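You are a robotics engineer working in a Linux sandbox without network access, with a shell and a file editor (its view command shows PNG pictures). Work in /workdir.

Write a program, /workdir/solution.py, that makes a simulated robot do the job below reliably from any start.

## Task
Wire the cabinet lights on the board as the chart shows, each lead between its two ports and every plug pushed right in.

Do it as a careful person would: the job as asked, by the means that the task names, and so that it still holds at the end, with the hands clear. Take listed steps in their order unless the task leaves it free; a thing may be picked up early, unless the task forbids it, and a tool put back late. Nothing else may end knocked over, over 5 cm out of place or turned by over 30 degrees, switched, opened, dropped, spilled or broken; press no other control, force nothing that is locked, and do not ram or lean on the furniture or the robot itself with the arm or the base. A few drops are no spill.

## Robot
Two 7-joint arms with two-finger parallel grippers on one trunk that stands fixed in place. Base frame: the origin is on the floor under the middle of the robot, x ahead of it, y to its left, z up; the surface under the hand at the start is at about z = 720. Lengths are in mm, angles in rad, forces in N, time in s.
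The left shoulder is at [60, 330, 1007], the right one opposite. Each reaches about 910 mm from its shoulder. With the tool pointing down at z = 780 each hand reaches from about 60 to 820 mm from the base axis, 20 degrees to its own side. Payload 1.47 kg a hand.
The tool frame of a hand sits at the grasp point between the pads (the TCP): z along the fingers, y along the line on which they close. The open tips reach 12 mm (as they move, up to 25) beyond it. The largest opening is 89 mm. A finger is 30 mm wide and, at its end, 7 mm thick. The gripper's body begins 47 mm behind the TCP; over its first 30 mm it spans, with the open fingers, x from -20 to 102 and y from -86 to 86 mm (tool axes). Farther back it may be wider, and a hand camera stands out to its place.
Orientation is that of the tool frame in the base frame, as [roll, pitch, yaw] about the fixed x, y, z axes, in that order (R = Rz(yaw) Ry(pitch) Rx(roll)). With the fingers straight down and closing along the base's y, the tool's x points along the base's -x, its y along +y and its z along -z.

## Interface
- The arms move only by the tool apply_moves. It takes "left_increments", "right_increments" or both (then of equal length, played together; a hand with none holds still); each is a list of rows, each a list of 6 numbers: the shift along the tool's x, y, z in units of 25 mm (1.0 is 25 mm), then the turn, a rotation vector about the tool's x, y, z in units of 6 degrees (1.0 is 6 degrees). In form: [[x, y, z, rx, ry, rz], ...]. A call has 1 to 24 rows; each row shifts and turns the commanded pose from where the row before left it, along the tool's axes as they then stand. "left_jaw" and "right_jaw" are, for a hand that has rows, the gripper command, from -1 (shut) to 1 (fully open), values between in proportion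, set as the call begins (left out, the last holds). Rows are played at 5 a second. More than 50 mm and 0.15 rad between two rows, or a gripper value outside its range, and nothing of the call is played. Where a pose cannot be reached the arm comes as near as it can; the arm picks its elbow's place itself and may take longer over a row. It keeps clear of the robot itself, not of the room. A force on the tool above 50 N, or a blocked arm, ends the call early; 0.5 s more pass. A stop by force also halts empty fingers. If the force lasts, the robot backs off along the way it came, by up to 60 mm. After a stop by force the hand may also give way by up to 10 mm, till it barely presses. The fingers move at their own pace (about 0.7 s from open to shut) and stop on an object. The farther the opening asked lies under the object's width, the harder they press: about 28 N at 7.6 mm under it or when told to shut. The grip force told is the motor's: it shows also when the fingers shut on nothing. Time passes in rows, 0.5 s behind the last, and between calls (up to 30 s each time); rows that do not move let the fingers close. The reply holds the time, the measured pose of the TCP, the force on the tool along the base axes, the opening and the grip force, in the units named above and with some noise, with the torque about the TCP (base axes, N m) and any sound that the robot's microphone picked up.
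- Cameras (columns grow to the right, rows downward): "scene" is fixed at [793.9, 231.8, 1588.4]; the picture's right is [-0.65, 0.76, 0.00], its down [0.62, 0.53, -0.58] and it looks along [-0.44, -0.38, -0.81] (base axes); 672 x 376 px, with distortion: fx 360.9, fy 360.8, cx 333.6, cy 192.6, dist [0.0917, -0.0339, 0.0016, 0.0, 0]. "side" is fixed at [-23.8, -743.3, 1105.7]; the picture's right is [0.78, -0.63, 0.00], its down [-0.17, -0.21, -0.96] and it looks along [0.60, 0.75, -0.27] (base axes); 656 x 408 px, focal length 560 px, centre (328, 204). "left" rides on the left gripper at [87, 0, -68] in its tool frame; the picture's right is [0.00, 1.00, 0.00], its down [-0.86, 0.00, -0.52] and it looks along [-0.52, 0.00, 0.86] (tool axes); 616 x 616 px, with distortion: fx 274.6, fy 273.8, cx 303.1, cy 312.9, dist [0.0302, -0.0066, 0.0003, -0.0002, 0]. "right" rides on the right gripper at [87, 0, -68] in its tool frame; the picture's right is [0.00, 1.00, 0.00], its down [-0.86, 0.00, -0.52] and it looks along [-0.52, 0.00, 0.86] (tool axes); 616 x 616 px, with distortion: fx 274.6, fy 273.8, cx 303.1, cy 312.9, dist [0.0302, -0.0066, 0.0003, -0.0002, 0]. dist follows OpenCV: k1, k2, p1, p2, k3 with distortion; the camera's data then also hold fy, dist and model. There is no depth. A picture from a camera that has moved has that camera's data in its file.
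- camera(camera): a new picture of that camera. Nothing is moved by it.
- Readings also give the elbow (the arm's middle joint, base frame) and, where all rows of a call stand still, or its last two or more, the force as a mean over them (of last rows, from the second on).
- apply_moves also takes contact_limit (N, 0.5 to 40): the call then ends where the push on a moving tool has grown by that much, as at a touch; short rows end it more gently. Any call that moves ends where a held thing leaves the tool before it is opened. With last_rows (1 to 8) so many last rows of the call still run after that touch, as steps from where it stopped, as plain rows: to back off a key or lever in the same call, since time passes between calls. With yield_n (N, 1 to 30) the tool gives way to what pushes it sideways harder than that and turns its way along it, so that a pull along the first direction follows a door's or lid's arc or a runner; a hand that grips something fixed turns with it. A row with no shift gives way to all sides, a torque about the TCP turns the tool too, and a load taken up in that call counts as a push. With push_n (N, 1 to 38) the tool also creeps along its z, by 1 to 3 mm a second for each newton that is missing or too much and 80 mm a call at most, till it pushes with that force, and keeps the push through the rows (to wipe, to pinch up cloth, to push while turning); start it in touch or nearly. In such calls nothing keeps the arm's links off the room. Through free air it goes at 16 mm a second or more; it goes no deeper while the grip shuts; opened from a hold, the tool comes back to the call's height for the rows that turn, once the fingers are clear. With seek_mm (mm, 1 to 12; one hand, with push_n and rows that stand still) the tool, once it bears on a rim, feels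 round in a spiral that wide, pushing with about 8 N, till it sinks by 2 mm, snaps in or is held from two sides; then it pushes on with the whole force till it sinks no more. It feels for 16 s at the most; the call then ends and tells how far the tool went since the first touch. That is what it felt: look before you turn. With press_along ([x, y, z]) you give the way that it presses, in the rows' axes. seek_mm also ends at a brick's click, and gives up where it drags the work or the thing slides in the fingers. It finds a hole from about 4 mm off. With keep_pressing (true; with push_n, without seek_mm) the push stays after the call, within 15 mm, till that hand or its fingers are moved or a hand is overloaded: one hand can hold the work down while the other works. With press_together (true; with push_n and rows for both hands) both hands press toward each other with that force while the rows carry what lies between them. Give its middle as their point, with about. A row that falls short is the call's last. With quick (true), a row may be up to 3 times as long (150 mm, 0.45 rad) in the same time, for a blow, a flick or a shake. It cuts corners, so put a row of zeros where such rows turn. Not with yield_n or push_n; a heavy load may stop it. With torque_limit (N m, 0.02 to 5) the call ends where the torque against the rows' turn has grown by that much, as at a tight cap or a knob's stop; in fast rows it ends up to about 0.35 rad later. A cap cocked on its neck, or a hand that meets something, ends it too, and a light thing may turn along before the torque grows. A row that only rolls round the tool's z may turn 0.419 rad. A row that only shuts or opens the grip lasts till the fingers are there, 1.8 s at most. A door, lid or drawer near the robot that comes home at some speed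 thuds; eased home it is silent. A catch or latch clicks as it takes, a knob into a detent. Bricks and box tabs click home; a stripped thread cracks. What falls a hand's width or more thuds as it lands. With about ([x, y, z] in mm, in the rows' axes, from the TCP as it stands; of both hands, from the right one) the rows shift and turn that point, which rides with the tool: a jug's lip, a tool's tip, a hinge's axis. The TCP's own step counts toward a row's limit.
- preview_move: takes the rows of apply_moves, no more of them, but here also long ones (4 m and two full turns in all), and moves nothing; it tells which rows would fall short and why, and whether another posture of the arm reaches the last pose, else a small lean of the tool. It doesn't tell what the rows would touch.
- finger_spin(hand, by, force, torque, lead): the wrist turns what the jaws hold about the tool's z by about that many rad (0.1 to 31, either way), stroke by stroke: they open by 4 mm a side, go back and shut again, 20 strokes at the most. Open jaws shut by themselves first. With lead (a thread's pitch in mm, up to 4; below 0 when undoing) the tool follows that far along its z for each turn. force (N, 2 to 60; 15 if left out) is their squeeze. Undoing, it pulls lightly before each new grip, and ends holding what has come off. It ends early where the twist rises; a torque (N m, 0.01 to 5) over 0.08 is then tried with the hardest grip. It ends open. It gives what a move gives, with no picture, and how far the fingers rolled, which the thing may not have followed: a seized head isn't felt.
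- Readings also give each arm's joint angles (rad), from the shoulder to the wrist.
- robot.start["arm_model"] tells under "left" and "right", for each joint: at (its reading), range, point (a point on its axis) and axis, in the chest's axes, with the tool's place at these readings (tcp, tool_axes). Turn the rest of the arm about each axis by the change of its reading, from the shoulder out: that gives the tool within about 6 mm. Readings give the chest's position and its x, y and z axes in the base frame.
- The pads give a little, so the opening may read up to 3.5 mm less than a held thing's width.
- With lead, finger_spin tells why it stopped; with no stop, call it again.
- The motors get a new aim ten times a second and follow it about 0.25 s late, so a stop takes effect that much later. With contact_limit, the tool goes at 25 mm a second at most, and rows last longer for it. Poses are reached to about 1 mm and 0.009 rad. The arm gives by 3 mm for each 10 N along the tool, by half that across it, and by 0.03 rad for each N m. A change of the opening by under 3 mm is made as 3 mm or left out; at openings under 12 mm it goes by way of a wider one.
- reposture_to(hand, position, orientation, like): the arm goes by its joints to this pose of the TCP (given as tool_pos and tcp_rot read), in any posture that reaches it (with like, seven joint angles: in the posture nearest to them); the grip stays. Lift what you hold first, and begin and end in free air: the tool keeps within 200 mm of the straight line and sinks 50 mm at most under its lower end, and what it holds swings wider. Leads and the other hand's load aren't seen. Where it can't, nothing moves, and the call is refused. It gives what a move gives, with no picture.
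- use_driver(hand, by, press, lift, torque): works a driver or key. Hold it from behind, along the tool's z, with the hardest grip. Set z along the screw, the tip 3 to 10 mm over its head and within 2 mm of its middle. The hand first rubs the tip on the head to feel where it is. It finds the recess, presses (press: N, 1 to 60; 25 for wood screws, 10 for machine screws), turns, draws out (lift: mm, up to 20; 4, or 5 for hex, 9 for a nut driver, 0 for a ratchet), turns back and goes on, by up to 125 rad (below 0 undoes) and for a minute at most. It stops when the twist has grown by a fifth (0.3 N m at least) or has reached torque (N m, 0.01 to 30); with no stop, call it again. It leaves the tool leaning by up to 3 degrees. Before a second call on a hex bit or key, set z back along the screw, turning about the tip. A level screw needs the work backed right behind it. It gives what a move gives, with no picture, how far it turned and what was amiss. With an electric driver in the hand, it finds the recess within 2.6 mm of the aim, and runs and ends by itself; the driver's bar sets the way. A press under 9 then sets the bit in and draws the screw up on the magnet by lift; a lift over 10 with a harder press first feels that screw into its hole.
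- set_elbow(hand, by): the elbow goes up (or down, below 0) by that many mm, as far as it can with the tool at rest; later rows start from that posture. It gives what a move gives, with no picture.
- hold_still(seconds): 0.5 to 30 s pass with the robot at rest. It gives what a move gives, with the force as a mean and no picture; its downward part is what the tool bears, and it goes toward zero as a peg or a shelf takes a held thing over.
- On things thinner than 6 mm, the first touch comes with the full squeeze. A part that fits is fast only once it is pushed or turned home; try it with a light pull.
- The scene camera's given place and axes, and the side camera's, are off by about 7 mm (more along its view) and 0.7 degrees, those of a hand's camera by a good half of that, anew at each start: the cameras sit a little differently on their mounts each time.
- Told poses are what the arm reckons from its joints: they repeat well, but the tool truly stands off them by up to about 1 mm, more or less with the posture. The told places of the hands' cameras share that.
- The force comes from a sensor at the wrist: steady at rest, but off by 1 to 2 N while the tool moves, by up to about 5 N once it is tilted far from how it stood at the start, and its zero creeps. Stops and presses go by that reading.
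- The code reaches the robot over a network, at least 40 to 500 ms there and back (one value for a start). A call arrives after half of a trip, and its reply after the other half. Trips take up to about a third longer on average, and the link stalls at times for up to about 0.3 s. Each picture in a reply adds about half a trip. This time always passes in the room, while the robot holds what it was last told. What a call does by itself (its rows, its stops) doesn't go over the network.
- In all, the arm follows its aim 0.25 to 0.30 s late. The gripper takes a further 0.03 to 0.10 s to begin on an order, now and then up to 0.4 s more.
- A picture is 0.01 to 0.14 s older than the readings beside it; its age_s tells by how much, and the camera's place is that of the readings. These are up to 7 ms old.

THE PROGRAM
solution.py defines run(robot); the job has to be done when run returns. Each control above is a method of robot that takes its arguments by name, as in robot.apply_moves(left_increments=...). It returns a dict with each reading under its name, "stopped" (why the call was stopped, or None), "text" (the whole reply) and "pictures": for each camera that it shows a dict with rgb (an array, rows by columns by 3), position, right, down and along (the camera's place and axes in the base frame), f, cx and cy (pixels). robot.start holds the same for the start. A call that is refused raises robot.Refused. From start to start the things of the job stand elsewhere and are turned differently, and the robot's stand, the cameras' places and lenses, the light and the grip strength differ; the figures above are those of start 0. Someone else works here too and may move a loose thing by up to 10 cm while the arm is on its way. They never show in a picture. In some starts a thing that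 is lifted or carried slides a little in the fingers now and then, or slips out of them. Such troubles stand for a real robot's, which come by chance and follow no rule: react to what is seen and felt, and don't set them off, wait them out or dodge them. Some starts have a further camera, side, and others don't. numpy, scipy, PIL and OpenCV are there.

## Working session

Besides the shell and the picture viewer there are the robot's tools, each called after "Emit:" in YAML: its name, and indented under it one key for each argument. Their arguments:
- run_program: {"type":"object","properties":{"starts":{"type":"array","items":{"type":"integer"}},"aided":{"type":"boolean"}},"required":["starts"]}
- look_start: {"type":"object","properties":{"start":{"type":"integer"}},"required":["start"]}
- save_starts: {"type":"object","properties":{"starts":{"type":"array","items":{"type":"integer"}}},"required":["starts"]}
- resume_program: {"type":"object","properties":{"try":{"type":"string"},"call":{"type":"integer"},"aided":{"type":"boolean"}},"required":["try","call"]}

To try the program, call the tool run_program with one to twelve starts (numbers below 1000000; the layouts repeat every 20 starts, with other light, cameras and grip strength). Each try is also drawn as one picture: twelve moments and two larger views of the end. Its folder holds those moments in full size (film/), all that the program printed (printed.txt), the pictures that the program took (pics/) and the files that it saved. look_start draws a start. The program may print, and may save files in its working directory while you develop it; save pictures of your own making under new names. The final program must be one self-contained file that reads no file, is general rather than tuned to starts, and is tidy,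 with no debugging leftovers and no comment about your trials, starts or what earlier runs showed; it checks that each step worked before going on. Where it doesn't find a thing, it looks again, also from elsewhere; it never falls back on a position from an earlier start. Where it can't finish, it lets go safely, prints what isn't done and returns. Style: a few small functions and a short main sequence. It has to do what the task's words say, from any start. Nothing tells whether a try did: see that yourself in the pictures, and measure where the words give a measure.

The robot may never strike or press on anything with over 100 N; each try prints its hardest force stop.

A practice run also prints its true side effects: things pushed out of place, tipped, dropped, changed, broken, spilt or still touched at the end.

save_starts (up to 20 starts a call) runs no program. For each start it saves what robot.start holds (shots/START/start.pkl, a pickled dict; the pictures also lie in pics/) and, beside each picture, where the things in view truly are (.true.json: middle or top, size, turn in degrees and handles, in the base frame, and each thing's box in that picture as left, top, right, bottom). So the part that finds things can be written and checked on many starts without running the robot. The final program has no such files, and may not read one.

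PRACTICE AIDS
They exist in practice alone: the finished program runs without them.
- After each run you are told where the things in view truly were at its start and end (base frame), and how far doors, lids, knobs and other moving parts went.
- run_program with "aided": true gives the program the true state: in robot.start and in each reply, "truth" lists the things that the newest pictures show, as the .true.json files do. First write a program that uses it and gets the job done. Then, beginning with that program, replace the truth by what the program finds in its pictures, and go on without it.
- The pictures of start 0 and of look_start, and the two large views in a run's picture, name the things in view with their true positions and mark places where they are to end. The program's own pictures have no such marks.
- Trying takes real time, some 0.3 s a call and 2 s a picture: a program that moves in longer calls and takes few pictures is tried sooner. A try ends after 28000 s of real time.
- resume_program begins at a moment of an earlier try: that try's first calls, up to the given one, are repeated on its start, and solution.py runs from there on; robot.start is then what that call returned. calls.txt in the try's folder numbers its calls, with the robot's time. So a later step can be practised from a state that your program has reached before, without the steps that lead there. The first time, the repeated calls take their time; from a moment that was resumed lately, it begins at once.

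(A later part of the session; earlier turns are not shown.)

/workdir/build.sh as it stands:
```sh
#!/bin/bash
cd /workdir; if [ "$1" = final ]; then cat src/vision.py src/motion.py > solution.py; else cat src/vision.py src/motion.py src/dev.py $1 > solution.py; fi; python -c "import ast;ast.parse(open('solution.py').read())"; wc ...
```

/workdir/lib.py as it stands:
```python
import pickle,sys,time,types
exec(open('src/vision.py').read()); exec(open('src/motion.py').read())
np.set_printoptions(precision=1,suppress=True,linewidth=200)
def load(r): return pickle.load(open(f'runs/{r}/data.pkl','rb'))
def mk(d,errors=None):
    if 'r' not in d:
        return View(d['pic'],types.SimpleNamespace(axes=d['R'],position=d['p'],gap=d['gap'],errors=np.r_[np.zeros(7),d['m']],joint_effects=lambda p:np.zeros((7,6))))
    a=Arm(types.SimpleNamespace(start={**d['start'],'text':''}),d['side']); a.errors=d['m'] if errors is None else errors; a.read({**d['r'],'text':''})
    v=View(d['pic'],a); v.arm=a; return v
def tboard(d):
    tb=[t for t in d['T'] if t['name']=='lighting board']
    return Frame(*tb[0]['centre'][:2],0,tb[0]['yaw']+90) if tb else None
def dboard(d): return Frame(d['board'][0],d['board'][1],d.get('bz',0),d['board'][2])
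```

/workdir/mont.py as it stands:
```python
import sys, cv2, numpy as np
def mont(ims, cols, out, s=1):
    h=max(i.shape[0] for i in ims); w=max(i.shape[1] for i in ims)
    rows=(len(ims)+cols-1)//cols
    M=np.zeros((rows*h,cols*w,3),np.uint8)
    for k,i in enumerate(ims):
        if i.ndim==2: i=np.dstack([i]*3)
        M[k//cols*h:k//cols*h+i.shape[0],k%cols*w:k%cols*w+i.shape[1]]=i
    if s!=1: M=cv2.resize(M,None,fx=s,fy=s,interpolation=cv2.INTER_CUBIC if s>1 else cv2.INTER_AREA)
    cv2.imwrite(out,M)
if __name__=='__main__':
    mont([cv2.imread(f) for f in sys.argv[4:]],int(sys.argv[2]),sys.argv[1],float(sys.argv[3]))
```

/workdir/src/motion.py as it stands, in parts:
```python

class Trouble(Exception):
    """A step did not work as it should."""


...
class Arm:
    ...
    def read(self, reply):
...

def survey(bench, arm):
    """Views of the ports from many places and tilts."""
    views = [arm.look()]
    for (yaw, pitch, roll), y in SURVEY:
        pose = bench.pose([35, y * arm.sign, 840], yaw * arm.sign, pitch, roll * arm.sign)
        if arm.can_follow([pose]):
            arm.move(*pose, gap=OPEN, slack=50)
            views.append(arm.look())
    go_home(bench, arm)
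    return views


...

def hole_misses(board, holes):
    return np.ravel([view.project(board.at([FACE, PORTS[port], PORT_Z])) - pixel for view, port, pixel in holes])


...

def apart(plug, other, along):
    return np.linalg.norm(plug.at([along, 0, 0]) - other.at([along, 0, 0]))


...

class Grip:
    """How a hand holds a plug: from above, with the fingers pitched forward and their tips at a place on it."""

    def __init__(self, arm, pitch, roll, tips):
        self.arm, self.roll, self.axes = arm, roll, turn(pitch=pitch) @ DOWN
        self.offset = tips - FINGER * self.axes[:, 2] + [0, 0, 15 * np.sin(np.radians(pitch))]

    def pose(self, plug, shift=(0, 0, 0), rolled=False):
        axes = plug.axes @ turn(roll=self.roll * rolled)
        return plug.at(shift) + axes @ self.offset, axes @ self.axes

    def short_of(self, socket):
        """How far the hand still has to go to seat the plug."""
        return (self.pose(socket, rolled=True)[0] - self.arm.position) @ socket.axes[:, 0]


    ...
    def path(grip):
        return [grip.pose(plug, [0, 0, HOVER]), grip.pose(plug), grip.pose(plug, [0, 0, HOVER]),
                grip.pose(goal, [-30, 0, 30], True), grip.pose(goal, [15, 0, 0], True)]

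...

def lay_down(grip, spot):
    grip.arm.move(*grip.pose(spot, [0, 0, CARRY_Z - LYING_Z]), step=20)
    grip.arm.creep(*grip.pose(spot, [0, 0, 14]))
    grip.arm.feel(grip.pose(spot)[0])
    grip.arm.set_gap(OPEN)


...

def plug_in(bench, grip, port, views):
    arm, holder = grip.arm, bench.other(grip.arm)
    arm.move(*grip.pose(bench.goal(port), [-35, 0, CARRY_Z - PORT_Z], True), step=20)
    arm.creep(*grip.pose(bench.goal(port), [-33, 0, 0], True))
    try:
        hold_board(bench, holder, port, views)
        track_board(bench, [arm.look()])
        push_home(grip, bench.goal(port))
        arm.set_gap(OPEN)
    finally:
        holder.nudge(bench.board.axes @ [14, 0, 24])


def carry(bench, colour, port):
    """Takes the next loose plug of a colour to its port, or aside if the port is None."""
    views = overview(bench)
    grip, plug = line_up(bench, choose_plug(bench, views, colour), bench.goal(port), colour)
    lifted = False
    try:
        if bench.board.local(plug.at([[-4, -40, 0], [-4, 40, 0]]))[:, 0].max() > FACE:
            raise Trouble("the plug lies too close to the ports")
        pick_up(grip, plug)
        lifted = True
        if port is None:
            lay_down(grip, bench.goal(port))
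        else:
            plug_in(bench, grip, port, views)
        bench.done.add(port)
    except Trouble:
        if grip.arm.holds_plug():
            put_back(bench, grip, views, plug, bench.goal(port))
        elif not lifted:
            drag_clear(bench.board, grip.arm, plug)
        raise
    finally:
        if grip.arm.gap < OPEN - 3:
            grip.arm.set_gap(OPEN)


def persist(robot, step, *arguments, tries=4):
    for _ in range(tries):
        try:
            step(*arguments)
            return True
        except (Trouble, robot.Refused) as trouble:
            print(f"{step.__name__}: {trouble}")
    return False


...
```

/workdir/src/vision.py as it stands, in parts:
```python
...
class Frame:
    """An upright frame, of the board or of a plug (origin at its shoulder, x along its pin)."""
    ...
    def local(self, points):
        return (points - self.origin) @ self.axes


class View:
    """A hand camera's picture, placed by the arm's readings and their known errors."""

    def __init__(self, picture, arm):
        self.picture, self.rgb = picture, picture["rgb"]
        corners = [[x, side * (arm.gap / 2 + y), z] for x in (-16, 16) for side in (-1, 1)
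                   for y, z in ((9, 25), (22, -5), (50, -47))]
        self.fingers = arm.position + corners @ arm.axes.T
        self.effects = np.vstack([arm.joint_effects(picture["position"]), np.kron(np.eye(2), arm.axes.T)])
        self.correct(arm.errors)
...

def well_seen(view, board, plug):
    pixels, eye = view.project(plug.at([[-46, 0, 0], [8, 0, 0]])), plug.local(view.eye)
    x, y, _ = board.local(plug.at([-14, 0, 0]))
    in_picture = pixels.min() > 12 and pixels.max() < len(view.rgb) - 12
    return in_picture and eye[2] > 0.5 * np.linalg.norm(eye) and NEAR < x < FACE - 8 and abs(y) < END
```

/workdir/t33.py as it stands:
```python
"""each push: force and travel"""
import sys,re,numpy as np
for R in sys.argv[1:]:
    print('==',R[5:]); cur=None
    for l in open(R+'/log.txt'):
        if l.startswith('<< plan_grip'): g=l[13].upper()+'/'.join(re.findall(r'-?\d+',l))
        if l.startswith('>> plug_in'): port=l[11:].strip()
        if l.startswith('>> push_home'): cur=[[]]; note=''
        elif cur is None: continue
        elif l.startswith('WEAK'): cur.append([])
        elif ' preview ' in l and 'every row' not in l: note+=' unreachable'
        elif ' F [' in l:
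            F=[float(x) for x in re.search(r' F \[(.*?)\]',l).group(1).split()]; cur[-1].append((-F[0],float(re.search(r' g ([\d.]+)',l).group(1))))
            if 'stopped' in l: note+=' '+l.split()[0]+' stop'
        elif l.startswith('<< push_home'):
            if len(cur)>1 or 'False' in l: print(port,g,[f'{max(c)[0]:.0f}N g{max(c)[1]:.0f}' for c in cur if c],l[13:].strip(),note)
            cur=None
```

```bash
cd /workdir && cat t13.py; cat t24.py; grep -h "<< calibrate" -A1 runs/025_start406/log.txt | cut -c1-300
```

```text
from lib import *
from mont import mont
ims=[]; col=sys.argv[1]
for a in sys.argv[2:]:
    r,i=a.split(':'); d=(pickle.load(open('ds/a.pkl','rb')) if r=='a' else load(r))[int(i)]
    v=mk(d); b=dboard(d)
    tm=tint_maps(v,b)[col]; im=v.rgb[...,::-1].copy()
    F=find_plugs(v,b,col,d.get('seated',{}))
    for f,s in F: cv2.polylines(im,[v.project(f.at([[0,0,0],[-46,0,0]])).astype(np.int32)],False,(255,0,255),1)
    ims+=[x[130:430,130:490] for x in (im,(tm*255).astype(np.uint8))]
    print(a,[(b.local(f.origin).round().tolist()[:2],round(f.yaw-b.yaw),round(float(s),2)) for f,s in F])
mont(ims,4,'v/a.png')
from lib import *
from mont import mont
ims=[load(r)[int(i)]['pic']['rgb'][...,::-1] for r,i in (a.split(':') for a in sys.argv[1:])]
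mont(ims,min(len(ims),3),'v/a.png')
<< calibrate [array([ 0.7,  0.7,  0.4,  0.5, -1.9,  3.4, -0.5, -4.7, -2.1,  3.7, -0.9,  1.5,  3.7]), array([ 0. ,  0.8, -1. , -0.8,  0.3, -1.3, -3.2,  3.4,  0.9, -5.8,  1.6, -5.5, -1.8])]
>> carry blue LIGHT C
```

```bash
cd /workdir && python - <<'E'
from lib import *
from mont import mont
D=load('025_start406')
ims=[cv2.resize(D[i]['pic']['rgb'][230:400,220:390,::-1],None,fx=3,fy=3,interpolation=cv2.INTER_CUBIC) for i in (44,48)]
mont(ims,2,'v/a.png')
E
```

```text
(no output)
```

View /workdir/v/a.png

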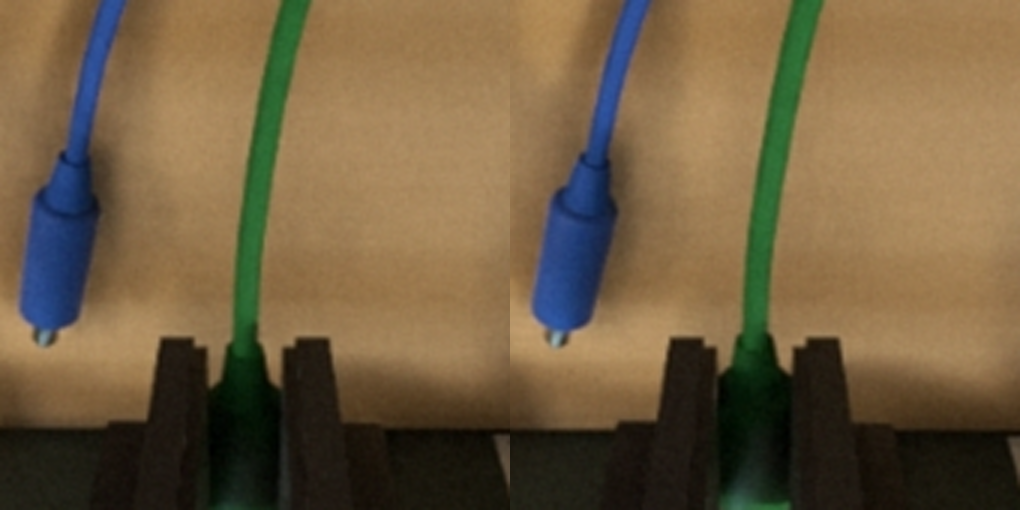

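Emit:
run_program:
  starts: [420,427,430,431,432,434,435,437,438,439,441,446]

```text
start 420: the program ran to its end; ended at 960 s after 561 calls; force stops 0; side effects: none; picture: runs/026_start420/film.png
truly, at the start (base frame, mm): red lead middle [420.0, 201.0, 735.0]; red plug middle [492.0, 237.0, 738.0], turned -89.0 degrees; red plug middle [493.0, 167.0, 738.0], turned -89.0 degrees; yellow lead middle [422.0, 91.0, 735.0]; yellow plug middle [494.0, 127.0, 738.0], turned -89.0 degrees; yellow plug middle [495.0, 57.0, 738.0], turned -89.0 degrees; blue lead middle [396.0, -300.0, 735.0]; blue plug middle [501.0, -223.0, 738.0], turned -89.0 degrees; blue plug middle [503.0, -373.0, 738.0], turned -89.0 degrees; green lead middle [410.0, -140.0, 735.0]; green plug middle [498.0, -93.0, 738.0], turned -89.0 degrees; green plug middle [500.0, -183.0, 738.0], turned -89.0 degrees; black lead middle [424.0, -19.0, 735.0]; black plug middle [496.0, 17.0, 738.0], turned -89.0 degrees; black plug middle [497.0, -53.0, 738.0], turned -89.0 degrees; lighting board middle [470.0, -69.0, 767.0], turned -89.0 degrees
truly, at the end (base frame, mm): red lead middle [454.0, 123.0, 770.0]; red plug middle [525.0, 157.0, 777.0], turned -89.0 degrees; red plug middle [527.0, 92.0, 777.0], turned -89.0 degrees; yellow lead middle [457.0, 9.0, 769.0]; yellow plug middle [529.0, 42.0, 777.0], turned -89.0 degrees; yellow plug middle [529.0, -21.0, 777.0], turned -89.0 degrees; blue lead middle [456.0, -207.0, 760.0]; blue plug middle [530.0, -59.0, 777.0], turned -88.0 degrees; blue plug middle [535.0, -351.0, 777.0], turned -91.0 degrees; green lead middle [456.0, -190.0, 757.0]; green plug middle [530.0, -97.0, 776.0], turned -88.0 degrees; green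 plug middle [534.0, -279.0, 776.0], turned -90.0 degrees; black lead middle [461.0, -173.0, 769.0]; black plug middle [532.0, -135.0, 777.0], turned -89.0 degrees; black plug middle [533.0, -208.0, 777.0], turned -89.0 degrees; lighting board middle [469.0, -69.0, 767.0], turned -89.0 degrees
All leads are plugged in.

start 427: the program ran to its end; ended at 768 s after 576 calls; force stops 0; side effects: none; picture: runs/026_start427/film.png
truly, at the start (base frame, mm): red lead middle [504.0, 343.0, 735.0]; red plug middle [578.0, 373.0, 738.0], turned -93.0 degrees; red plug middle [575.0, 303.0, 738.0], turned -93.0 degrees; yellow lead middle [498.0, 233.0, 735.0]; yellow plug middle [572.0, 263.0, 738.0], turned -93.0 degrees; yellow plug middle [569.0, 193.0, 738.0], turned -93.0 degrees; blue lead middle [444.0, -155.0, 735.0]; blue plug middle [553.0, -86.0, 738.0], turned -93.0 degrees; blue plug middle [545.0, -236.0, 738.0], turned -93.0 degrees; green lead middle [469.0, 4.0, 735.0]; green plug middle [560.0, 44.0, 738.0], turned -93.0 degrees; green plug middle [556.0, -46.0, 738.0], turned -93.0 degrees; black lead middle [492.0, 123.0, 735.0]; black plug middle [566.0, 153.0, 738.0], turned -93.0 degrees; black plug middle [563.0, 84.0, 738.0], turned -93.0 degrees; lighting board middle [535.0, 70.0, 767.0], turned -93.0 degrees
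truly, at the end (base frame, mm): red lead middle [533.0, 262.0, 769.0]; red plug middle [607.0, 292.0, 777.0], turned -93.0 degrees; red plug middle [604.0, 227.0, 777.0], turned -93.0 degrees; yellow lead middle [527.0, 149.0, 769.0]; yellow plug middle [601.0, 177.0, 777.0], turned -94.0 degrees; yellow plug middle [597.0, 114.0, 777.0], turned -93.0 degrees; blue lead middle [510.0, -67.0, 760.0]; blue plug middle [595.0, 75.0, 777.0], turned -91.0 degrees; blue plug middle [579.0, -216.0, 777.0], turned -94.0 degrees; green lead middle [512.0, -50.0, 757.0]; green plug middle [592.0, 38.0, 776.0], turned -92.0 degrees; green plug middle [583.0, -144.0, 777.0], turned -95.0 degrees; black lead middle [518.0, -33.0, 768.0]; black plug middle [591.0, 0.0, 777.0], turned -94.0 degrees; black plug middle [587.0, -73.0, 777.0], turned -93.0 degrees; lighting board middle [534.0, 70.0, 767.0], turned -93.0 degrees
All leads are plugged in.

start 430: the program ran to its end; ended at 782 s after 562 calls; force stops 0; side effects: none; picture: runs/026_start430/film.png
truly, at the start (base frame, mm): red lead middle [407.0, 162.0, 735.0]; red plug middle [482.0, 193.0, 738.0], turned -94.0 degrees; red plug middle [477.0, 123.0, 738.0], turned -93.0 degrees; yellow lead middle [400.0, 53.0, 735.0]; yellow plug middle [475.0, 83.0, 738.0], turned -94.0 degrees; yellow plug middle [470.0, 13.0, 738.0], turned -93.0 degrees; blue lead middle [343.0, -335.0, 735.0]; blue plug middle [453.0, -267.0, 738.0], turned -94.0 degrees; blue plug middle [444.0, -416.0, 738.0], turned -94.0 degrees; green lead middle [369.0, -176.0, 735.0]; green plug middle [461.0, -137.0, 738.0], turned -94.0 degrees; green plug middle [456.0, -227.0, 738.0], turned -94.0 degrees; black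 lead middle [394.0, -57.0, 735.0]; black plug middle [468.0, -27.0, 738.0], turned -94.0 degrees; black plug middle [464.0, -97.0, 738.0], turned -93.0 degrees; lighting board middle [436.0, -110.0, 767.0], turned -94.0 degrees
truly, at the end (base frame, mm): red lead middle [436.0, 82.0, 768.0]; red plug middle [510.0, 110.0, 777.0], turned -94.0 degrees; red plug middle [506.0, 45.0, 777.0], turned -93.0 degrees; yellow lead middle [429.0, -32.0, 769.0]; yellow plug middle [503.0, -4.0, 777.0], turned -94.0 degrees; yellow plug middle [499.0, -67.0, 777.0], turned -93.0 degrees; blue lead middle [410.0, -247.0, 760.0]; blue plug middle [496.0, -106.0, 777.0], turned -93.0 degrees; blue plug middle [478.0, -397.0, 777.0], turned -96.0 degrees; green lead middle [412.0, -230.0, 757.0]; green plug middle [494.0, -144.0, 777.0], turned -92.0 degrees; green plug middle [483.0, -325.0, 777.0], turned -95.0 degrees; black lead middle [417.0, -213.0, 768.0]; black plug middle [492.0, -181.0, 777.0], turned -94.0 degrees; black plug middle [486.0, -254.0, 777.0], turned -94.0 degrees; lighting board middle [435.0, -110.0, 767.0], turned -94.0 degrees
All leads are plugged in.

start 431: the program ran to its end; ended at 681 s after 556 calls; force stops 0; side effects: none; picture: runs/026_start431/film.png
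truly, at the start (base frame, mm): red lead middle [597.0, 363.0, 735.0]; red plug middle [669.0, 398.0, 738.0], turned -89.0 degrees; red plug middle [670.0, 328.0, 738.0], turned -89.0 degrees; yellow lead middle [598.0, 253.0, 735.0]; yellow plug middle [670.0, 288.0, 738.0], turned -89.0 degrees; yellow plug middle [671.0, 218.0, 738.0], turned -89.0 degrees; blue lead middle [570.0, -138.0, 735.0]; blue plug middle [675.0, -62.0, 738.0], turned -89.0 degrees; blue plug middle [677.0, -212.0, 738.0], turned -89.0 degrees; green lead middle [584.0, 22.0, 735.0]; green plug middle [673.0, 68.0, 738.0], turned -89.0 degrees; green plug middle [674.0, -22.0, 738.0], turned -89.0 degrees; black lead middle [600.0, 142.0, 735.0]; black plug middle [672.0, 178.0, 738.0], turned -89.0 degrees; black plug middle [673.0, 108.0, 738.0], turned -89.0 degrees; lighting board middle [646.0, 93.0, 767.0], turned -89.0 degrees
truly, at the end (base frame, mm): red lead middle [631.0, 285.0, 769.0]; red plug middle [703.0, 319.0, 777.0], turned -90.0 degrees; red plug middle [703.0, 254.0, 777.0], turned -89.0 degrees; yellow lead middle [632.0, 171.0, 769.0]; yellow plug middle [703.0, 204.0, 777.0], turned -90.0 degrees; yellow plug middle [705.0, 141.0, 777.0], turned -89.0 degrees; blue lead middle [630.0, -46.0, 760.0]; blue plug middle [705.0, 102.0, 777.0], turned -86.0 degrees; blue plug middle [709.0, -190.0, 777.0], turned -91.0 degrees; green lead middle [630.0, -28.0, 756.0]; green plug middle [705.0, 64.0, 777.0], turned -88.0 degrees; green plug middle [708.0, -118.0, 776.0], turned -91.0 degrees; black lead middle [635.0, -12.0, 768.0]; black plug middle [706.0, 27.0, 776.0], turned -90.0 degrees; black plug middle [707.0, -46.0, 777.0], turned -89.0 degrees; lighting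 board middle [645.0, 93.0, 767.0], turned -89.0 degrees
All leads are plugged in.

start 432: the program ran to its end; ended at 717 s after 581 calls; force stops 0; side effects: none; picture: runs/026_start432/film.png
truly, at the start (base frame, mm): red lead middle [522.0, 287.0, 735.0]; red plug middle [593.0, 326.0, 738.0], turned -87.0 degrees; red plug middle [596.0, 256.0, 738.0], turned -87.0 degrees; yellow lead middle [528.0, 178.0, 735.0]; yellow plug middle [599.0, 216.0, 738.0], turned -87.0 degrees; yellow plug middle [602.0, 146.0, 738.0], turned -87.0 degrees; blue lead middle [516.0, -214.0, 735.0]; blue plug middle [618.0, -133.0, 738.0], turned -87.0 degrees; blue plug middle [626.0, -283.0, 738.0], turned -87.0 degrees; green lead middle [524.0, -53.0, 735.0]; green plug middle [611.0, -4.0, 738.0], turned -87.0 degrees; green plug middle [615.0, -93.0, 738.0], turned -87.0 degrees; black lead middle [534.0, 68.0, 735.0]; black plug middle [605.0, 106.0, 738.0], turned -87.0 degrees; black plug middle [608.0, 36.0, 738.0], turned -87.0 degrees; lighting board middle [582.0, 20.0, 767.0], turned -87.0 degrees
truly, at the end (base frame, mm): red lead middle [559.0, 212.0, 768.0]; red plug middle [629.0, 248.0, 776.0], turned -88.0 degrees; red plug middle [632.0, 183.0, 777.0], turned -87.0 degrees; yellow lead middle [566.0, 98.0, 769.0]; yellow plug middle [637.0, 133.0, 777.0], turned -87.0 degrees; yellow plug middle [640.0, 70.0, 777.0], turned -87.0 degrees; blue lead middle [573.0, -119.0, 760.0]; blue plug middle [641.0, 32.0, 777.0], turned -85.0 degrees; blue plug middle [658.0, -260.0, 777.0], turned -88.0 degrees; green lead middle [573.0, -102.0, 757.0]; green plug middle [644.0, -6.0, 777.0], turned -86.0 degrees; green plug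 middle [654.0, -188.0, 777.0], turned -88.0 degrees; black lead middle [576.0, -84.0, 768.0]; black plug middle [645.0, -44.0, 777.0], turned -87.0 degrees; black plug middle [649.0, -117.0, 777.0], turned -87.0 degrees; lighting board middle [581.0, 20.0, 767.0], turned -87.0 degrees
All leads are plugged in.

start 434: the program ran to its end; ended at 783 s after 584 calls; force stops 0; side effects: none; picture: runs/026_start434/film.png
truly, at the start (base frame, mm): red lead middle [482.0, 194.0, 735.0]; red plug middle [554.0, 230.0, 738.0], turned -89.0 degrees; red plug middle [556.0, 160.0, 738.0], turned -89.0 degrees; yellow lead middle [485.0, 84.0, 735.0]; yellow plug middle [556.0, 120.0, 738.0], turned -89.0 degrees; yellow plug middle [558.0, 50.0, 738.0], turned -89.0 degrees; blue lead middle [459.0, -307.0, 735.0]; blue plug middle [563.0, -230.0, 738.0], turned -89.0 degrees; blue plug middle [566.0, -380.0, 738.0], turned -89.0 degrees; green lead middle [472.0, -146.0, 735.0]; green plug middle [561.0, -100.0, 738.0], turned -89.0 degrees; green plug middle [562.0, -190.0, 738.0], turned -89.0 degrees; black lead middle [487.0, -26.0, 735.0]; black plug middle [558.0, 10.0, 738.0], turned -89.0 degrees; black plug middle [560.0, -60.0, 738.0], turned -89.0 degrees; lighting board middle [533.0, -75.0, 767.0], turned -89.0 degrees
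truly, at the end (base frame, mm): red lead middle [517.0, 117.0, 769.0]; red plug middle [588.0, 151.0, 777.0], turned -89.0 degrees; red plug middle [590.0, 86.0, 777.0], turned -89.0 degrees; yellow lead middle [519.0, 3.0, 769.0]; yellow plug middle [591.0, 36.0, 777.0], turned -90.0 degrees; yellow plug middle [592.0, -27.0, 777.0], turned -89.0 degrees; blue lead middle [519.0, -214.0, 760.0]; blue plug middle [593.0, -66.0, 777.0], turned -88.0 degrees; blue plug middle [598.0, -358.0, 777.0], turned -91.0 degrees; green lead middle [519.0, -196.0, 757.0]; green plug middle [594.0, -104.0, 777.0], turned -88.0 degrees; green plug middle [596.0, -286.0, 776.0], turned -90.0 degrees; black lead middle [523.0, -179.0, 768.0]; black plug middle [594.0, -141.0, 777.0], turned -89.0 degrees; black plug middle [595.0, -214.0, 777.0], turned -89.0 degrees; lighting board middle [532.0, -75.0, 767.0], turned -89.0 degrees
All leads are plugged in.

start 435: the program ran to its end; ended at 718 s after 576 calls; force stops 0; side effects: none; picture: runs/026_start435/film.png
truly, at the start (base frame, mm): red lead middle [526.0, 290.0, 735.0]; red plug middle [598.0, 326.0, 738.0], turned -89.0 degrees; red plug middle [599.0, 256.0, 738.0], turned -89.0 degrees; yellow lead middle [527.0, 180.0, 735.0]; yellow plug middle [599.0, 216.0, 738.0], turned -89.0 degrees; yellow plug middle [600.0, 146.0, 738.0], turned -89.0 degrees; blue lead middle [499.0, -211.0, 735.0]; blue plug middle [604.0, -135.0, 738.0], turned -89.0 degrees; blue plug middle [605.0, -284.0, 738.0], turned -89.0 degrees; green lead middle [513.0, -50.0, 735.0]; green plug middle [602.0, -4.0, 738.0], turned -89.0 degrees; green plug middle [603.0, -94.0, 738.0], turned -89.0 degrees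; black lead middle [528.0, 70.0, 735.0]; black plug middle [600.0, 106.0, 738.0], turned -89.0 degrees; black plug middle [601.0, 36.0, 738.0], turned -89.0 degrees; lighting board middle [574.0, 20.0, 767.0], turned -89.0 degrees
truly, at the end (base frame, mm): red lead middle [560.0, 213.0, 769.0]; red plug middle [632.0, 246.0, 777.0], turned -89.0 degrees; red plug middle [632.0, 181.0, 777.0], turned -89.0 degrees; yellow lead middle [561.0, 98.0, 769.0]; yellow plug middle [633.0, 131.0, 777.0], turned -90.0 degrees; yellow plug middle [633.0, 68.0, 777.0], turned -89.0 degrees; blue lead middle [559.0, -118.0, 760.0]; blue plug middle [634.0, 29.0, 777.0], turned -88.0 degrees; blue plug middle [638.0, -262.0, 777.0], turned -91.0 degrees; green lead middle [560.0, -101.0, 757.0]; green plug middle [635.0, -9.0, 777.0], turned -88.0 degrees; green plug middle [637.0, -190.0, 777.0], turned -91.0 degrees; black lead middle [564.0, -84.0, 768.0]; black plug middle [635.0, -46.0, 777.0], turned -90.0 degrees; black plug middle [636.0, -119.0, 777.0], turned -89.0 degrees; lighting board middle [574.0, 20.0, 767.0], turned -89.0 degrees
All leads are plugged in.

start 437: the program ran to its end; ended at 849 s after 570 calls; force stops 0; side effects: none; picture: runs/026_start437/film.png
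truly, at the start (base frame, mm): red lead middle [444.0, 263.0, 735.0]; red plug middle [517.0, 295.0, 738.0], turned -92.0 degrees; red plug middle [515.0, 225.0, 738.0], turned -92.0 degrees; yellow lead middle [440.0, 153.0, 735.0]; yellow plug middle [514.0, 185.0, 738.0], turned -92.0 degrees; yellow plug middle [512.0, 115.0, 738.0], turned -92.0 degrees; blue lead middle [395.0, -236.0, 735.0]; blue plug middle [503.0, -165.0, 738.0], turned -92.0 degrees; blue plug middle [499.0, -314.0, 738.0], turned -92.0 degrees; green lead middle [416.0, -77.0, 735.0]; green plug middle [507.0, -35.0, 738.0], turned -92.0 degrees; green plug middle [504.0, -125.0, 738.0], turned -92.0 degrees; black lead middle [437.0, 43.0, 735.0]; black plug middle [510.0, 75.0, 738.0], turned -92.0 degrees; black plug middle [508.0, 5.0, 738.0], turned -92.0 degrees; lighting board middle [481.0, -9.0, 767.0], turned -92.0 degrees
truly, at the end (base frame, mm): red lead middle [474.0, 184.0, 769.0]; red plug middle [548.0, 214.0, 777.0], turned -92.0 degrees; red plug middle [545.0, 149.0, 777.0], turned -92.0 degrees; yellow lead middle [471.0, 70.0, 769.0]; yellow plug middle [544.0, 99.0, 777.0], turned -92.0 degrees; yellow plug middle [542.0, 36.0, 777.0], turned -92.0 degrees; blue lead middle [460.0, -147.0, 760.0]; blue plug middle [541.0, -2.0, 777.0], turned -90.0 degrees; blue plug middle [532.0, -294.0, 777.0], turned -93.0 degrees; green lead middle [460.0, -130.0, 757.0]; green plug middle [539.0, -40.0, 776.0], turned -90.0 degrees; green plug middle [534.0, -222.0, 777.0], turned -93.0 degrees; black lead middle [466.0, -112.0, 769.0]; black plug middle [539.0, -78.0, 777.0], turned -92.0 degrees; black plug middle [536.0, -151.0, 777.0], turned -92.0 degrees; lighting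 board middle [480.0, -9.0, 767.0], turned -92.0 degrees
All leads are plugged in.

start 438: the program ran to its end; ended at 693 s after 567 calls; force stops 0; side effects: none; picture: runs/026_start438/film.png
truly, at the start (base frame, mm): red lead middle [502.0, 307.0, 735.0]; red plug middle [573.0, 343.0, 738.0], turned -89.0 degrees; red plug middle [575.0, 273.0, 738.0], turned -89.0 degrees; yellow lead middle [503.0, 197.0, 735.0]; yellow plug middle [575.0, 233.0, 738.0], turned -89.0 degrees; yellow plug middle [576.0, 163.0, 738.0], turned -89.0 degrees; blue lead middle [477.0, -194.0, 735.0]; blue plug middle [581.0, -117.0, 738.0], turned -89.0 degrees; blue plug middle [583.0, -267.0, 738.0], turned -89.0 degrees; green lead middle [490.0, -34.0, 735.0]; green plug middle [579.0, 13.0, 738.0], turned -89.0 degrees; green plug middle [580.0, -77.0, 738.0], turned -89.0 degrees; black lead middle [505.0, 87.0, 735.0]; black plug middle [577.0, 123.0, 738.0], turned -89.0 degrees; black plug middle [578.0, 53.0, 738.0], turned -89.0 degrees; lighting board middle [551.0, 37.0, 767.0], turned -89.0 degrees
truly, at the end (base frame, mm): red lead middle [536.0, 229.0, 770.0]; red plug middle [608.0, 263.0, 777.0], turned -89.0 degrees; red plug middle [609.0, 198.0, 777.0], turned -89.0 degrees; yellow lead middle [538.0, 116.0, 769.0]; yellow plug middle [610.0, 148.0, 777.0], turned -90.0 degrees; yellow plug middle [610.0, 85.0, 777.0], turned -89.0 degrees; blue lead middle [536.0, -101.0, 760.0]; blue plug middle [611.0, 47.0, 777.0], turned -87.0 degrees; blue plug middle [615.0, -245.0, 777.0], turned -91.0 degrees; green lead middle [536.0, -84.0, 757.0]; green plug middle [611.0, 9.0, 777.0], turned -88.0 degrees; green plug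 middle [614.0, -173.0, 776.0], turned -91.0 degrees; black lead middle [541.0, -67.0, 768.0]; black plug middle [612.0, -29.0, 777.0], turned -90.0 degrees; black plug middle [614.0, -102.0, 777.0], turned -89.0 degrees; lighting board middle [550.0, 37.0, 767.0], turned -89.0 degrees
All leads are plugged in.

start 439: the program ran to its end; ended at 698 s after 588 calls; force stops 0; side effects: none; picture: runs/026_start439/film.png
truly, at the start (base frame, mm): red lead middle [509.0, 288.0, 735.0]; red plug middle [582.0, 322.0, 738.0], turned -91.0 degrees; red plug middle [581.0, 252.0, 738.0], turned -91.0 degrees; yellow lead middle [508.0, 178.0, 735.0]; yellow plug middle [581.0, 212.0, 738.0], turned -91.0 degrees; yellow plug middle [580.0, 142.0, 738.0], turned -91.0 degrees; blue lead middle [470.0, -212.0, 735.0]; blue plug middle [576.0, -138.0, 738.0], turned -91.0 degrees; blue plug middle [574.0, -288.0, 738.0], turned -91.0 degrees; green lead middle [488.0, -52.0, 735.0]; green plug middle [578.0, -8.0, 738.0], turned -91.0 degrees; green plug middle [577.0, -98.0, 738.0], turned -91.0 degrees; black lead middle [507.0, 68.0, 735.0]; black plug middle [580.0, 102.0, 738.0], turned -91.0 degrees; black plug middle [579.0, 32.0, 738.0], turned -91.0 degrees; lighting board middle [551.0, 17.0, 767.0], turned -91.0 degrees
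truly, at the end (base frame, mm): red lead middle [541.0, 210.0, 769.0]; red plug middle [615.0, 242.0, 777.0], turned -91.0 degrees; red plug middle [613.0, 177.0, 777.0], turned -91.0 degrees; yellow lead middle [541.0, 96.0, 769.0]; yellow plug middle [613.0, 127.0, 777.0], turned -91.0 degrees; yellow plug middle [612.0, 64.0, 777.0], turned -91.0 degrees; blue lead middle [533.0, -120.0, 760.0]; blue plug middle [612.0, 25.0, 777.0], turned -90.0 degrees; blue plug middle [607.0, -267.0, 777.0], turned -93.0 degrees; green lead middle [534.0, -102.0, 758.0]; green plug middle [611.0, -13.0, 777.0], turned -90.0 degrees; green plug middle [609.0, -195.0, 777.0], turned -92.0 degrees; black lead middle [539.0, -86.0, 768.0]; black plug middle [611.0, -50.0, 777.0], turned -91.0 degrees; black plug middle [610.0, -123.0, 777.0], turned -91.0 degrees; lighting board middle [551.0, 17.0, 767.0], turned -91.0 degrees
All leads are plugged in.

start 441: the program ran to its end; ended at 761 s after 572 calls; force stops 0; side effects: none; picture: runs/026_start441/film.png
truly, at the start (base frame, mm): red lead middle [604.0, 192.0, 735.0]; red plug middle [678.0, 223.0, 738.0], turned -93.0 degrees; red plug middle [674.0, 153.0, 738.0], turned -93.0 degrees; yellow lead middle [597.0, 82.0, 735.0]; yellow plug middle [672.0, 113.0, 738.0], turned -93.0 degrees; yellow plug middle [668.0, 43.0, 738.0], turned -93.0 degrees; blue lead middle [542.0, -305.0, 735.0]; blue plug middle [652.0, -237.0, 738.0], turned -93.0 degrees; blue plug middle [643.0, -386.0, 738.0], turned -93.0 degrees; green lead middle [567.0, -146.0, 735.0]; green plug middle [659.0, -107.0, 738.0], turned -93.0 degrees; green plug middle [654.0, -197.0, 738.0], turned -93.0 degrees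; black lead middle [591.0, -28.0, 735.0]; black plug middle [665.0, 3.0, 738.0], turned -93.0 degrees; black plug middle [661.0, -67.0, 738.0], turned -93.0 degrees; lighting board middle [633.0, -80.0, 767.0], turned -93.0 degrees
truly, at the end (base frame, mm): red lead middle [632.0, 112.0, 770.0]; red plug middle [705.0, 141.0, 777.0], turned -93.0 degrees; red plug middle [702.0, 76.0, 777.0], turned -93.0 degrees; yellow lead middle [625.0, -2.0, 768.0]; yellow plug middle [699.0, 26.0, 777.0], turned -94.0 degrees; yellow plug middle [696.0, -37.0, 777.0], turned -93.0 degrees; blue lead middle [609.0, -218.0, 761.0]; blue plug middle [694.0, -75.0, 777.0], turned -92.0 degrees; blue plug middle [677.0, -367.0, 777.0], turned -95.0 degrees; green lead middle [610.0, -200.0, 757.0]; green plug middle [692.0, -113.0, 777.0], turned -92.0 degrees; green plug middle [681.0, -295.0, 777.0], turned -95.0 degrees; black lead middle [615.0, -183.0, 768.0]; black plug middle [689.0, -151.0, 777.0], turned -94.0 degrees; black plug middle [684.0, -224.0, 777.0], turned -93.0 degrees; lighting board middle [632.0, -80.0, 767.0], turned -93.0 degrees
All leads are plugged in.

start 446: the program ran to its end; ended at 789 s after 576 calls; force stops 0; side effects: none; picture: runs/026_start446/film.png
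truly, at the start (base frame, mm): red lead middle [598.0, 324.0, 735.0]; red plug middle [671.0, 356.0, 738.0], turned -92.0 degrees; red plug middle [669.0, 286.0, 738.0], turned -92.0 degrees; yellow lead middle [594.0, 214.0, 735.0]; yellow plug middle [667.0, 246.0, 738.0], turned -92.0 degrees; yellow plug middle [665.0, 176.0, 738.0], turned -92.0 degrees; blue lead middle [546.0, -174.0, 735.0]; blue plug middle [655.0, -103.0, 738.0], turned -92.0 degrees; blue plug middle [649.0, -253.0, 738.0], turned -92.0 degrees; green lead middle [568.0, -15.0, 735.0]; green plug middle [659.0, 26.0, 738.0], turned -92.0 degrees; green plug middle [656.0, -63.0, 738.0], turned -92.0 degrees; black lead middle [590.0, 104.0, 735.0]; black plug middle [663.0, 136.0, 738.0], turned -92.0 degrees; black plug middle [661.0, 67.0, 738.0], turned -92.0 degrees
truly, at the end (base frame, mm): red lead middle [628.0, 245.0, 770.0]; red plug middle [702.0, 275.0, 777.0], turned -92.0 degrees; red plug middle [698.0, 210.0, 777.0], turned -92.0 degrees; yellow lead middle [624.0, 131.0, 769.0]; yellow plug middle [697.0, 160.0, 777.0], turned -93.0 degrees; yellow plug middle [695.0, 97.0, 777.0], turned -92.0 degrees; blue lead middle [611.0, -85.0, 761.0]; blue plug middle [694.0, 59.0, 777.0], turned -91.0 degrees; blue plug middle [683.0, -233.0, 777.0], turned -94.0 degrees; green lead middle [612.0, -67.0, 758.0]; green plug middle [692.0, 21.0, 777.0], turned -91.0 degrees; green plug middle [684.0, -161.0, 776.0], turned -94.0 degrees; black lead middle [617.0, -51.0, 768.0]; black plug middle [690.0, -17.0, 777.0], turned -93.0 degrees; black plug middle [687.0, -89.0, 777.0], turned -92.0 degrees; lighting board middle [632.0, 53.0, 767.0], turned -92.0 degrees
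All leads are plugged in.
```

```bash
cd /workdir && python t33.py runs/026_* | grep -v "^==" ; grep -c "heard: snap" runs/02[56]_*/log.txt | tr '\n' ' ' | sed 's/runs\///g; s/\/log.txt//g'; echo; grep -h "heard" runs/02[56]_*/log.txt | grep -v "heard: snap" | cut -c1-60 | head; python - <<'E'
from lib import *
from mont import mont
D=load('026_start431')
print([(i,d['tag'],d['side']) for i,d in enumerate(D)][-12:])
ims=[]
for i in (-4,-3):
    d=D[i]; ims.append(cv2.resize(d['pic']['rgb'][230:430,:,::-1],None,fx=2,fy=2,interpolation=cv2.INTER_CUBIC))
cv2.imwrite('v/a.png',np.vstack(ims))
E
```

```text
025_start401:10 025_start402:10 025_start403:10 025_start404:10 025_start405:10 025_start406:10 025_start408:10 025_start409:10 025_start413:10 025_start416:10 026_start420:10 026_start427:10 026_start430:10 026_start431:10 026_start432:10 026_start434:10 026_start435:10 026_start437:10 026_start438:10 026_start439:10 026_start441:10 026_start446:10 
[(67, 'overview', 'left'), (68, 'overview', 'right'), (69, 'plan_grip', 'left'), (70, 'hold_board', 'left'), (71, 'overview', 'left'), (72, 'overview', 'right'), (73, 'plan_grip', 'left'), (74, 'hold_board', 'left'), (75, 'overview', 'left'), (76, 'overview', 'right'), (77, 'overview', 'left'), (78, 'overview', 'right')]
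```

View /workdir/v/a.png

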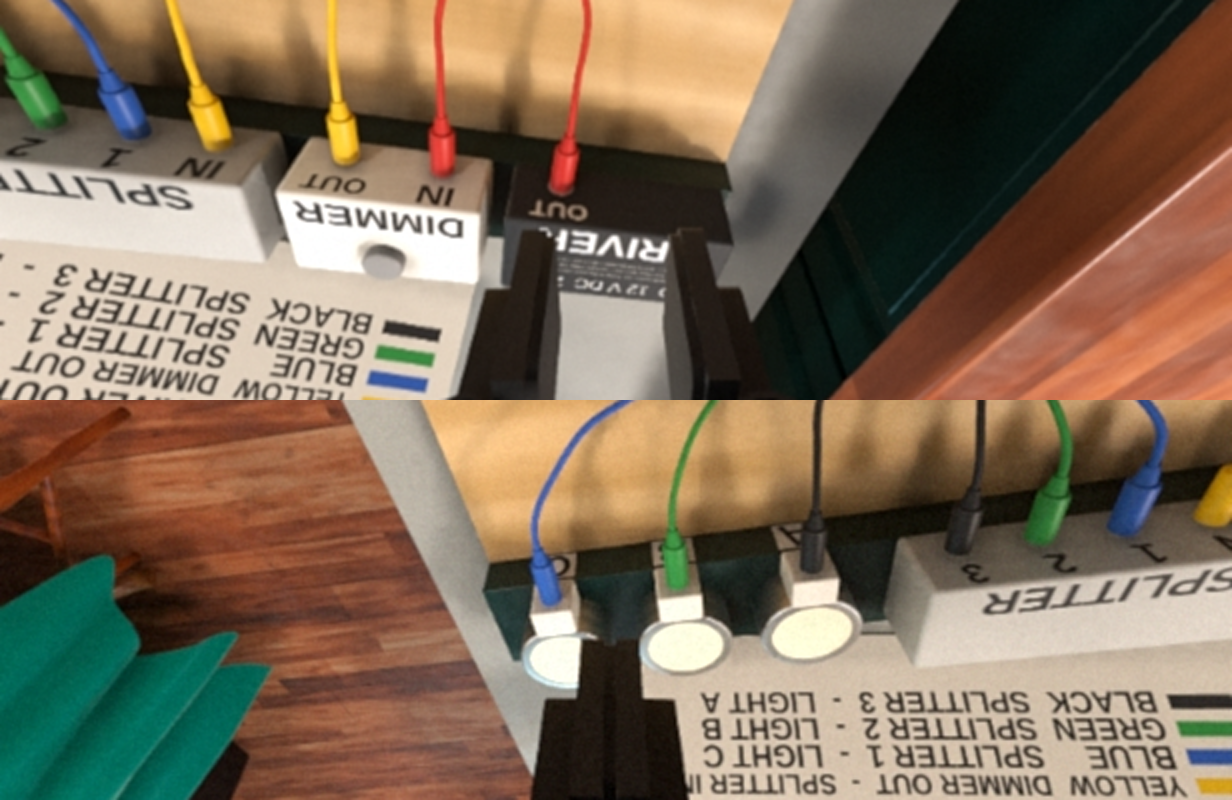

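```bash
cd /workdir && python - <<'E'
from lib import *
import glob,os
D=load('026_start431')
rs=[d for d in D if d['side']=='right' and d['tag']=='overview']
cv2.imwrite('v/a.png',np.vstack([cv2.resize(d['pic']['rgb'][270:390,200:560,::-1],None,fx=2.5,fy=2.5,interpolation=cv2.INTER_CUBIC) for d in (rs[0],rs[-3],rs[-1])]))
xs=[]
for R in sorted(glob.glob('runs/02[0-4]_*')):
    if not os.path.exists(R+'/data.pkl'): continue
    D=load(R[5:]); 
    if not D: continue
    T={ (t['name'],tuple(t['centre'])):t for d in D[-2:] for t in d['T']}.values()
    b=[t for t in T if t['name']=='lighting board']
    if not b: continue
    f=Frame(*b[0]['centre'][:2],0,D[-1]['board'][2])
    x=[f.local(np.array(t['centre']))[0] for t in T if 'plug' in t['name'] and t['centre'][2]>770]
    xs+=x
    s=[t.get('size') for t in T if 'plug' in t['name']][:1]
print(len(xs),np.percentile(xs,[0,5,50,95,100]).round(1),s,b[0].get('size'))
E
```

```text
80 [55.1 59.6 60.6 61.6 62.2] [[12.0, 12.0, 46.0]] [660.0, 290.0, 94.0]
```

View /workdir/v/a.png

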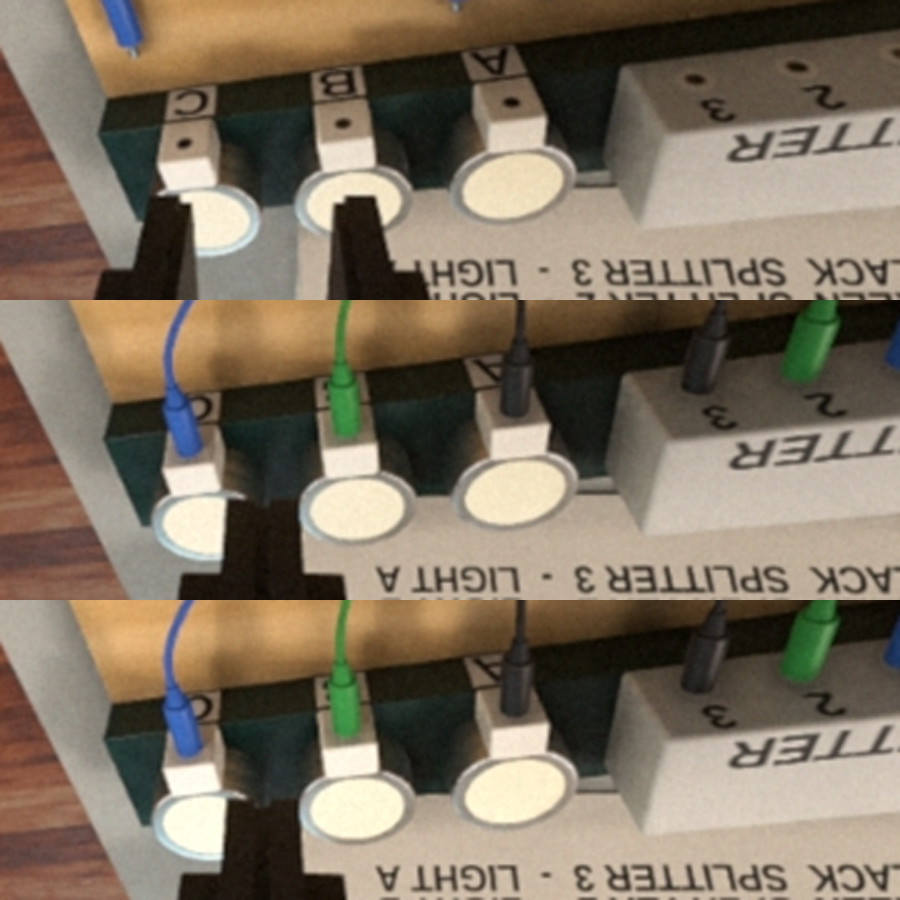

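```bash
cd /workdir && python - <<'E'
from lib import *
import glob,os
for R in sorted(glob.glob('runs/02[0-4]_*')):
    if not os.path.exists(R+'/data.pkl'): continue
    D=load(R[5:]); 
    if not D: continue
    T={ (t['name'],tuple(t['centre'])):t for d in D[-2:] for t in d['T']}.values()
    b=[t for t in T if t['name']=='lighting board']
    if not b: print(R,'no board'); continue
    f=Frame(*b[0]['centre'][:2],0,D[-1]['board'][2])
    print(R[5:],D[-1]['tag'],[(t['name'][:3],*f.local(np.array(t['centre'])).round(1).tolist()) for t in T if 'plug' in t['name'] and t['centre'][2]>770 and abs(f.local(np.array(t['centre']))[0]-60.6)>1.2], open(R+'/printed.txt').read()[-60:].strip().split('\n')[-1])
E
```

```text
023_start131 overview [('bla', 55.1, -139.8, 774.0)] Not done: black in LIGHT A
023_start200 overview [('gre', 59.3, -212.3, 776.0)] All leads are plugged in.
023_start210 overview [] All leads are plugged in.
023_start221 overview [] All leads are plugged in.
024_start131 overview [] All leads are plugged in.
024_start200 overview [] All leads are plugged in.
024_start215 overview [('blu', 61.9, -284.2, 777.0), ('gre', 62.2, -212.2, 777.0)] All leads are plugged in.
024_start221 overview [('gre', 59.3, -211.2, 776.0)] All leads are plugged in.
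```

```bash
cd /workdir && python - <<'E'
def sub(p, pairs):
    s=open(p).read()
    for a,b in pairs:
        assert s.count(a)==1,a
        s=s.replace(a,b)
    open(p,'w').write(s)
sub('src/vision.py',[
('''def well_seen(view, board, plug):
''','''def well_seen(view, board, plug):
    """Whether a plug lies on the board, wholly in the picture and seen from above."""
'''),
('''class View:
''','''# ---- Seeing ----

class View:
'''),
])
sub('src/motion.py',[
('''class Trouble(Exception):
''','''# ---- The arms ----

class Trouble(Exception):
'''),
('''def survey(bench, arm):
''','''# ---- Finding the board and the plugs ----

def survey(bench, arm):
'''),
('''class Grip:
''','''# ---- Handling a plug ----

class Grip:
'''),
('''def hole_misses(board, holes):
''','''def hole_misses(board, holes):
    """Pixels between where the holes should appear and where they do."""
'''),
('''def apart(plug, other, along):
''','''def apart(plug, other, along):
    """The distance between two plugs at a place along them."""
'''),
('''def lay_down(grip, spot):
''','''def lay_down(grip, spot):
    """Lowers a held plug till it lies on the board, and lets go."""
'''),
('''def plug_in(bench, grip, port, views):
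''','''def plug_in(bench, grip, port, views):
    """Brings a held plug before its port and seats it while the other hand holds the board."""
'''),
('''def carry(bench, colour, port):
''','''# ---- The job ----

def carry(bench, colour, port):
'''),
('''def persist(robot, step, *arguments, tries=4):
''','''def persist(robot, step, *arguments, tries=4):
    """Repeats a step till it works; tells whether it did."""
'''),
])
E
./build.sh final; awk 'length>120{print FNR": "length}' solution.py; grep -nE "open\(|pickle|truth|log\(\"|STATE|FAULT|start [0-9]|trial" solution.py; python - <<'E'
import ast,re
s=open('/workdir/solution.py').read(); t=ast.parse(s)
names=[n.name for n in ast.walk(t) if isinstance(n,(ast.FunctionDef,ast.ClassDef))]+[n.id for a in t.body if isinstance(a,ast.Assign) for n in ast.walk(a.targets[0]) if isinstance(n,ast.Name)]
print('unused:',[n for n in names if len(re.findall(r'\b'+n+r'\b',s))<2])
print('longest functions:',sorted([(n.end_lineno-n.lineno+1,n.name) for n in ast.walk(t) if isinstance(n,ast.FunctionDef)])[-5:])
E
cp solution.py final_027.py; md5sum solution.py; tail -22 solution.py
```

```text
704 solution.py
unused: ['run']
longest functions: [(19, 'push'), (23, 'find_hole'), (24, 'carry'), (25, 'find_plugs'), (27, 'calibrate')]
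ad21b3b34a1b034d473d705fedd38a84  solution.py

def persist(robot, step, *arguments, tries=4):
    """Repeats a step till it works; tells whether it did."""
    for _ in range(tries):
        try:
            step(*arguments)
            return True
        except (Trouble, robot.Refused) as trouble:
            print(f"{step.__name__}: {trouble}")
    return False


def run(robot):
    bench = Bench(robot)
    if persist(robot, calibrate, bench):
        for _ in range(2):
            for colour, port in STEPS:
                if port not in bench.done:
                    persist(robot, carry, bench, colour, port)
            persist(robot, overview, bench)
    missing = [f"{colour} in {port}" for colour, port in bench.missing()]
    print("Not done: " + ", ".join(missing) if missing else "All leads are plugged in.")
```

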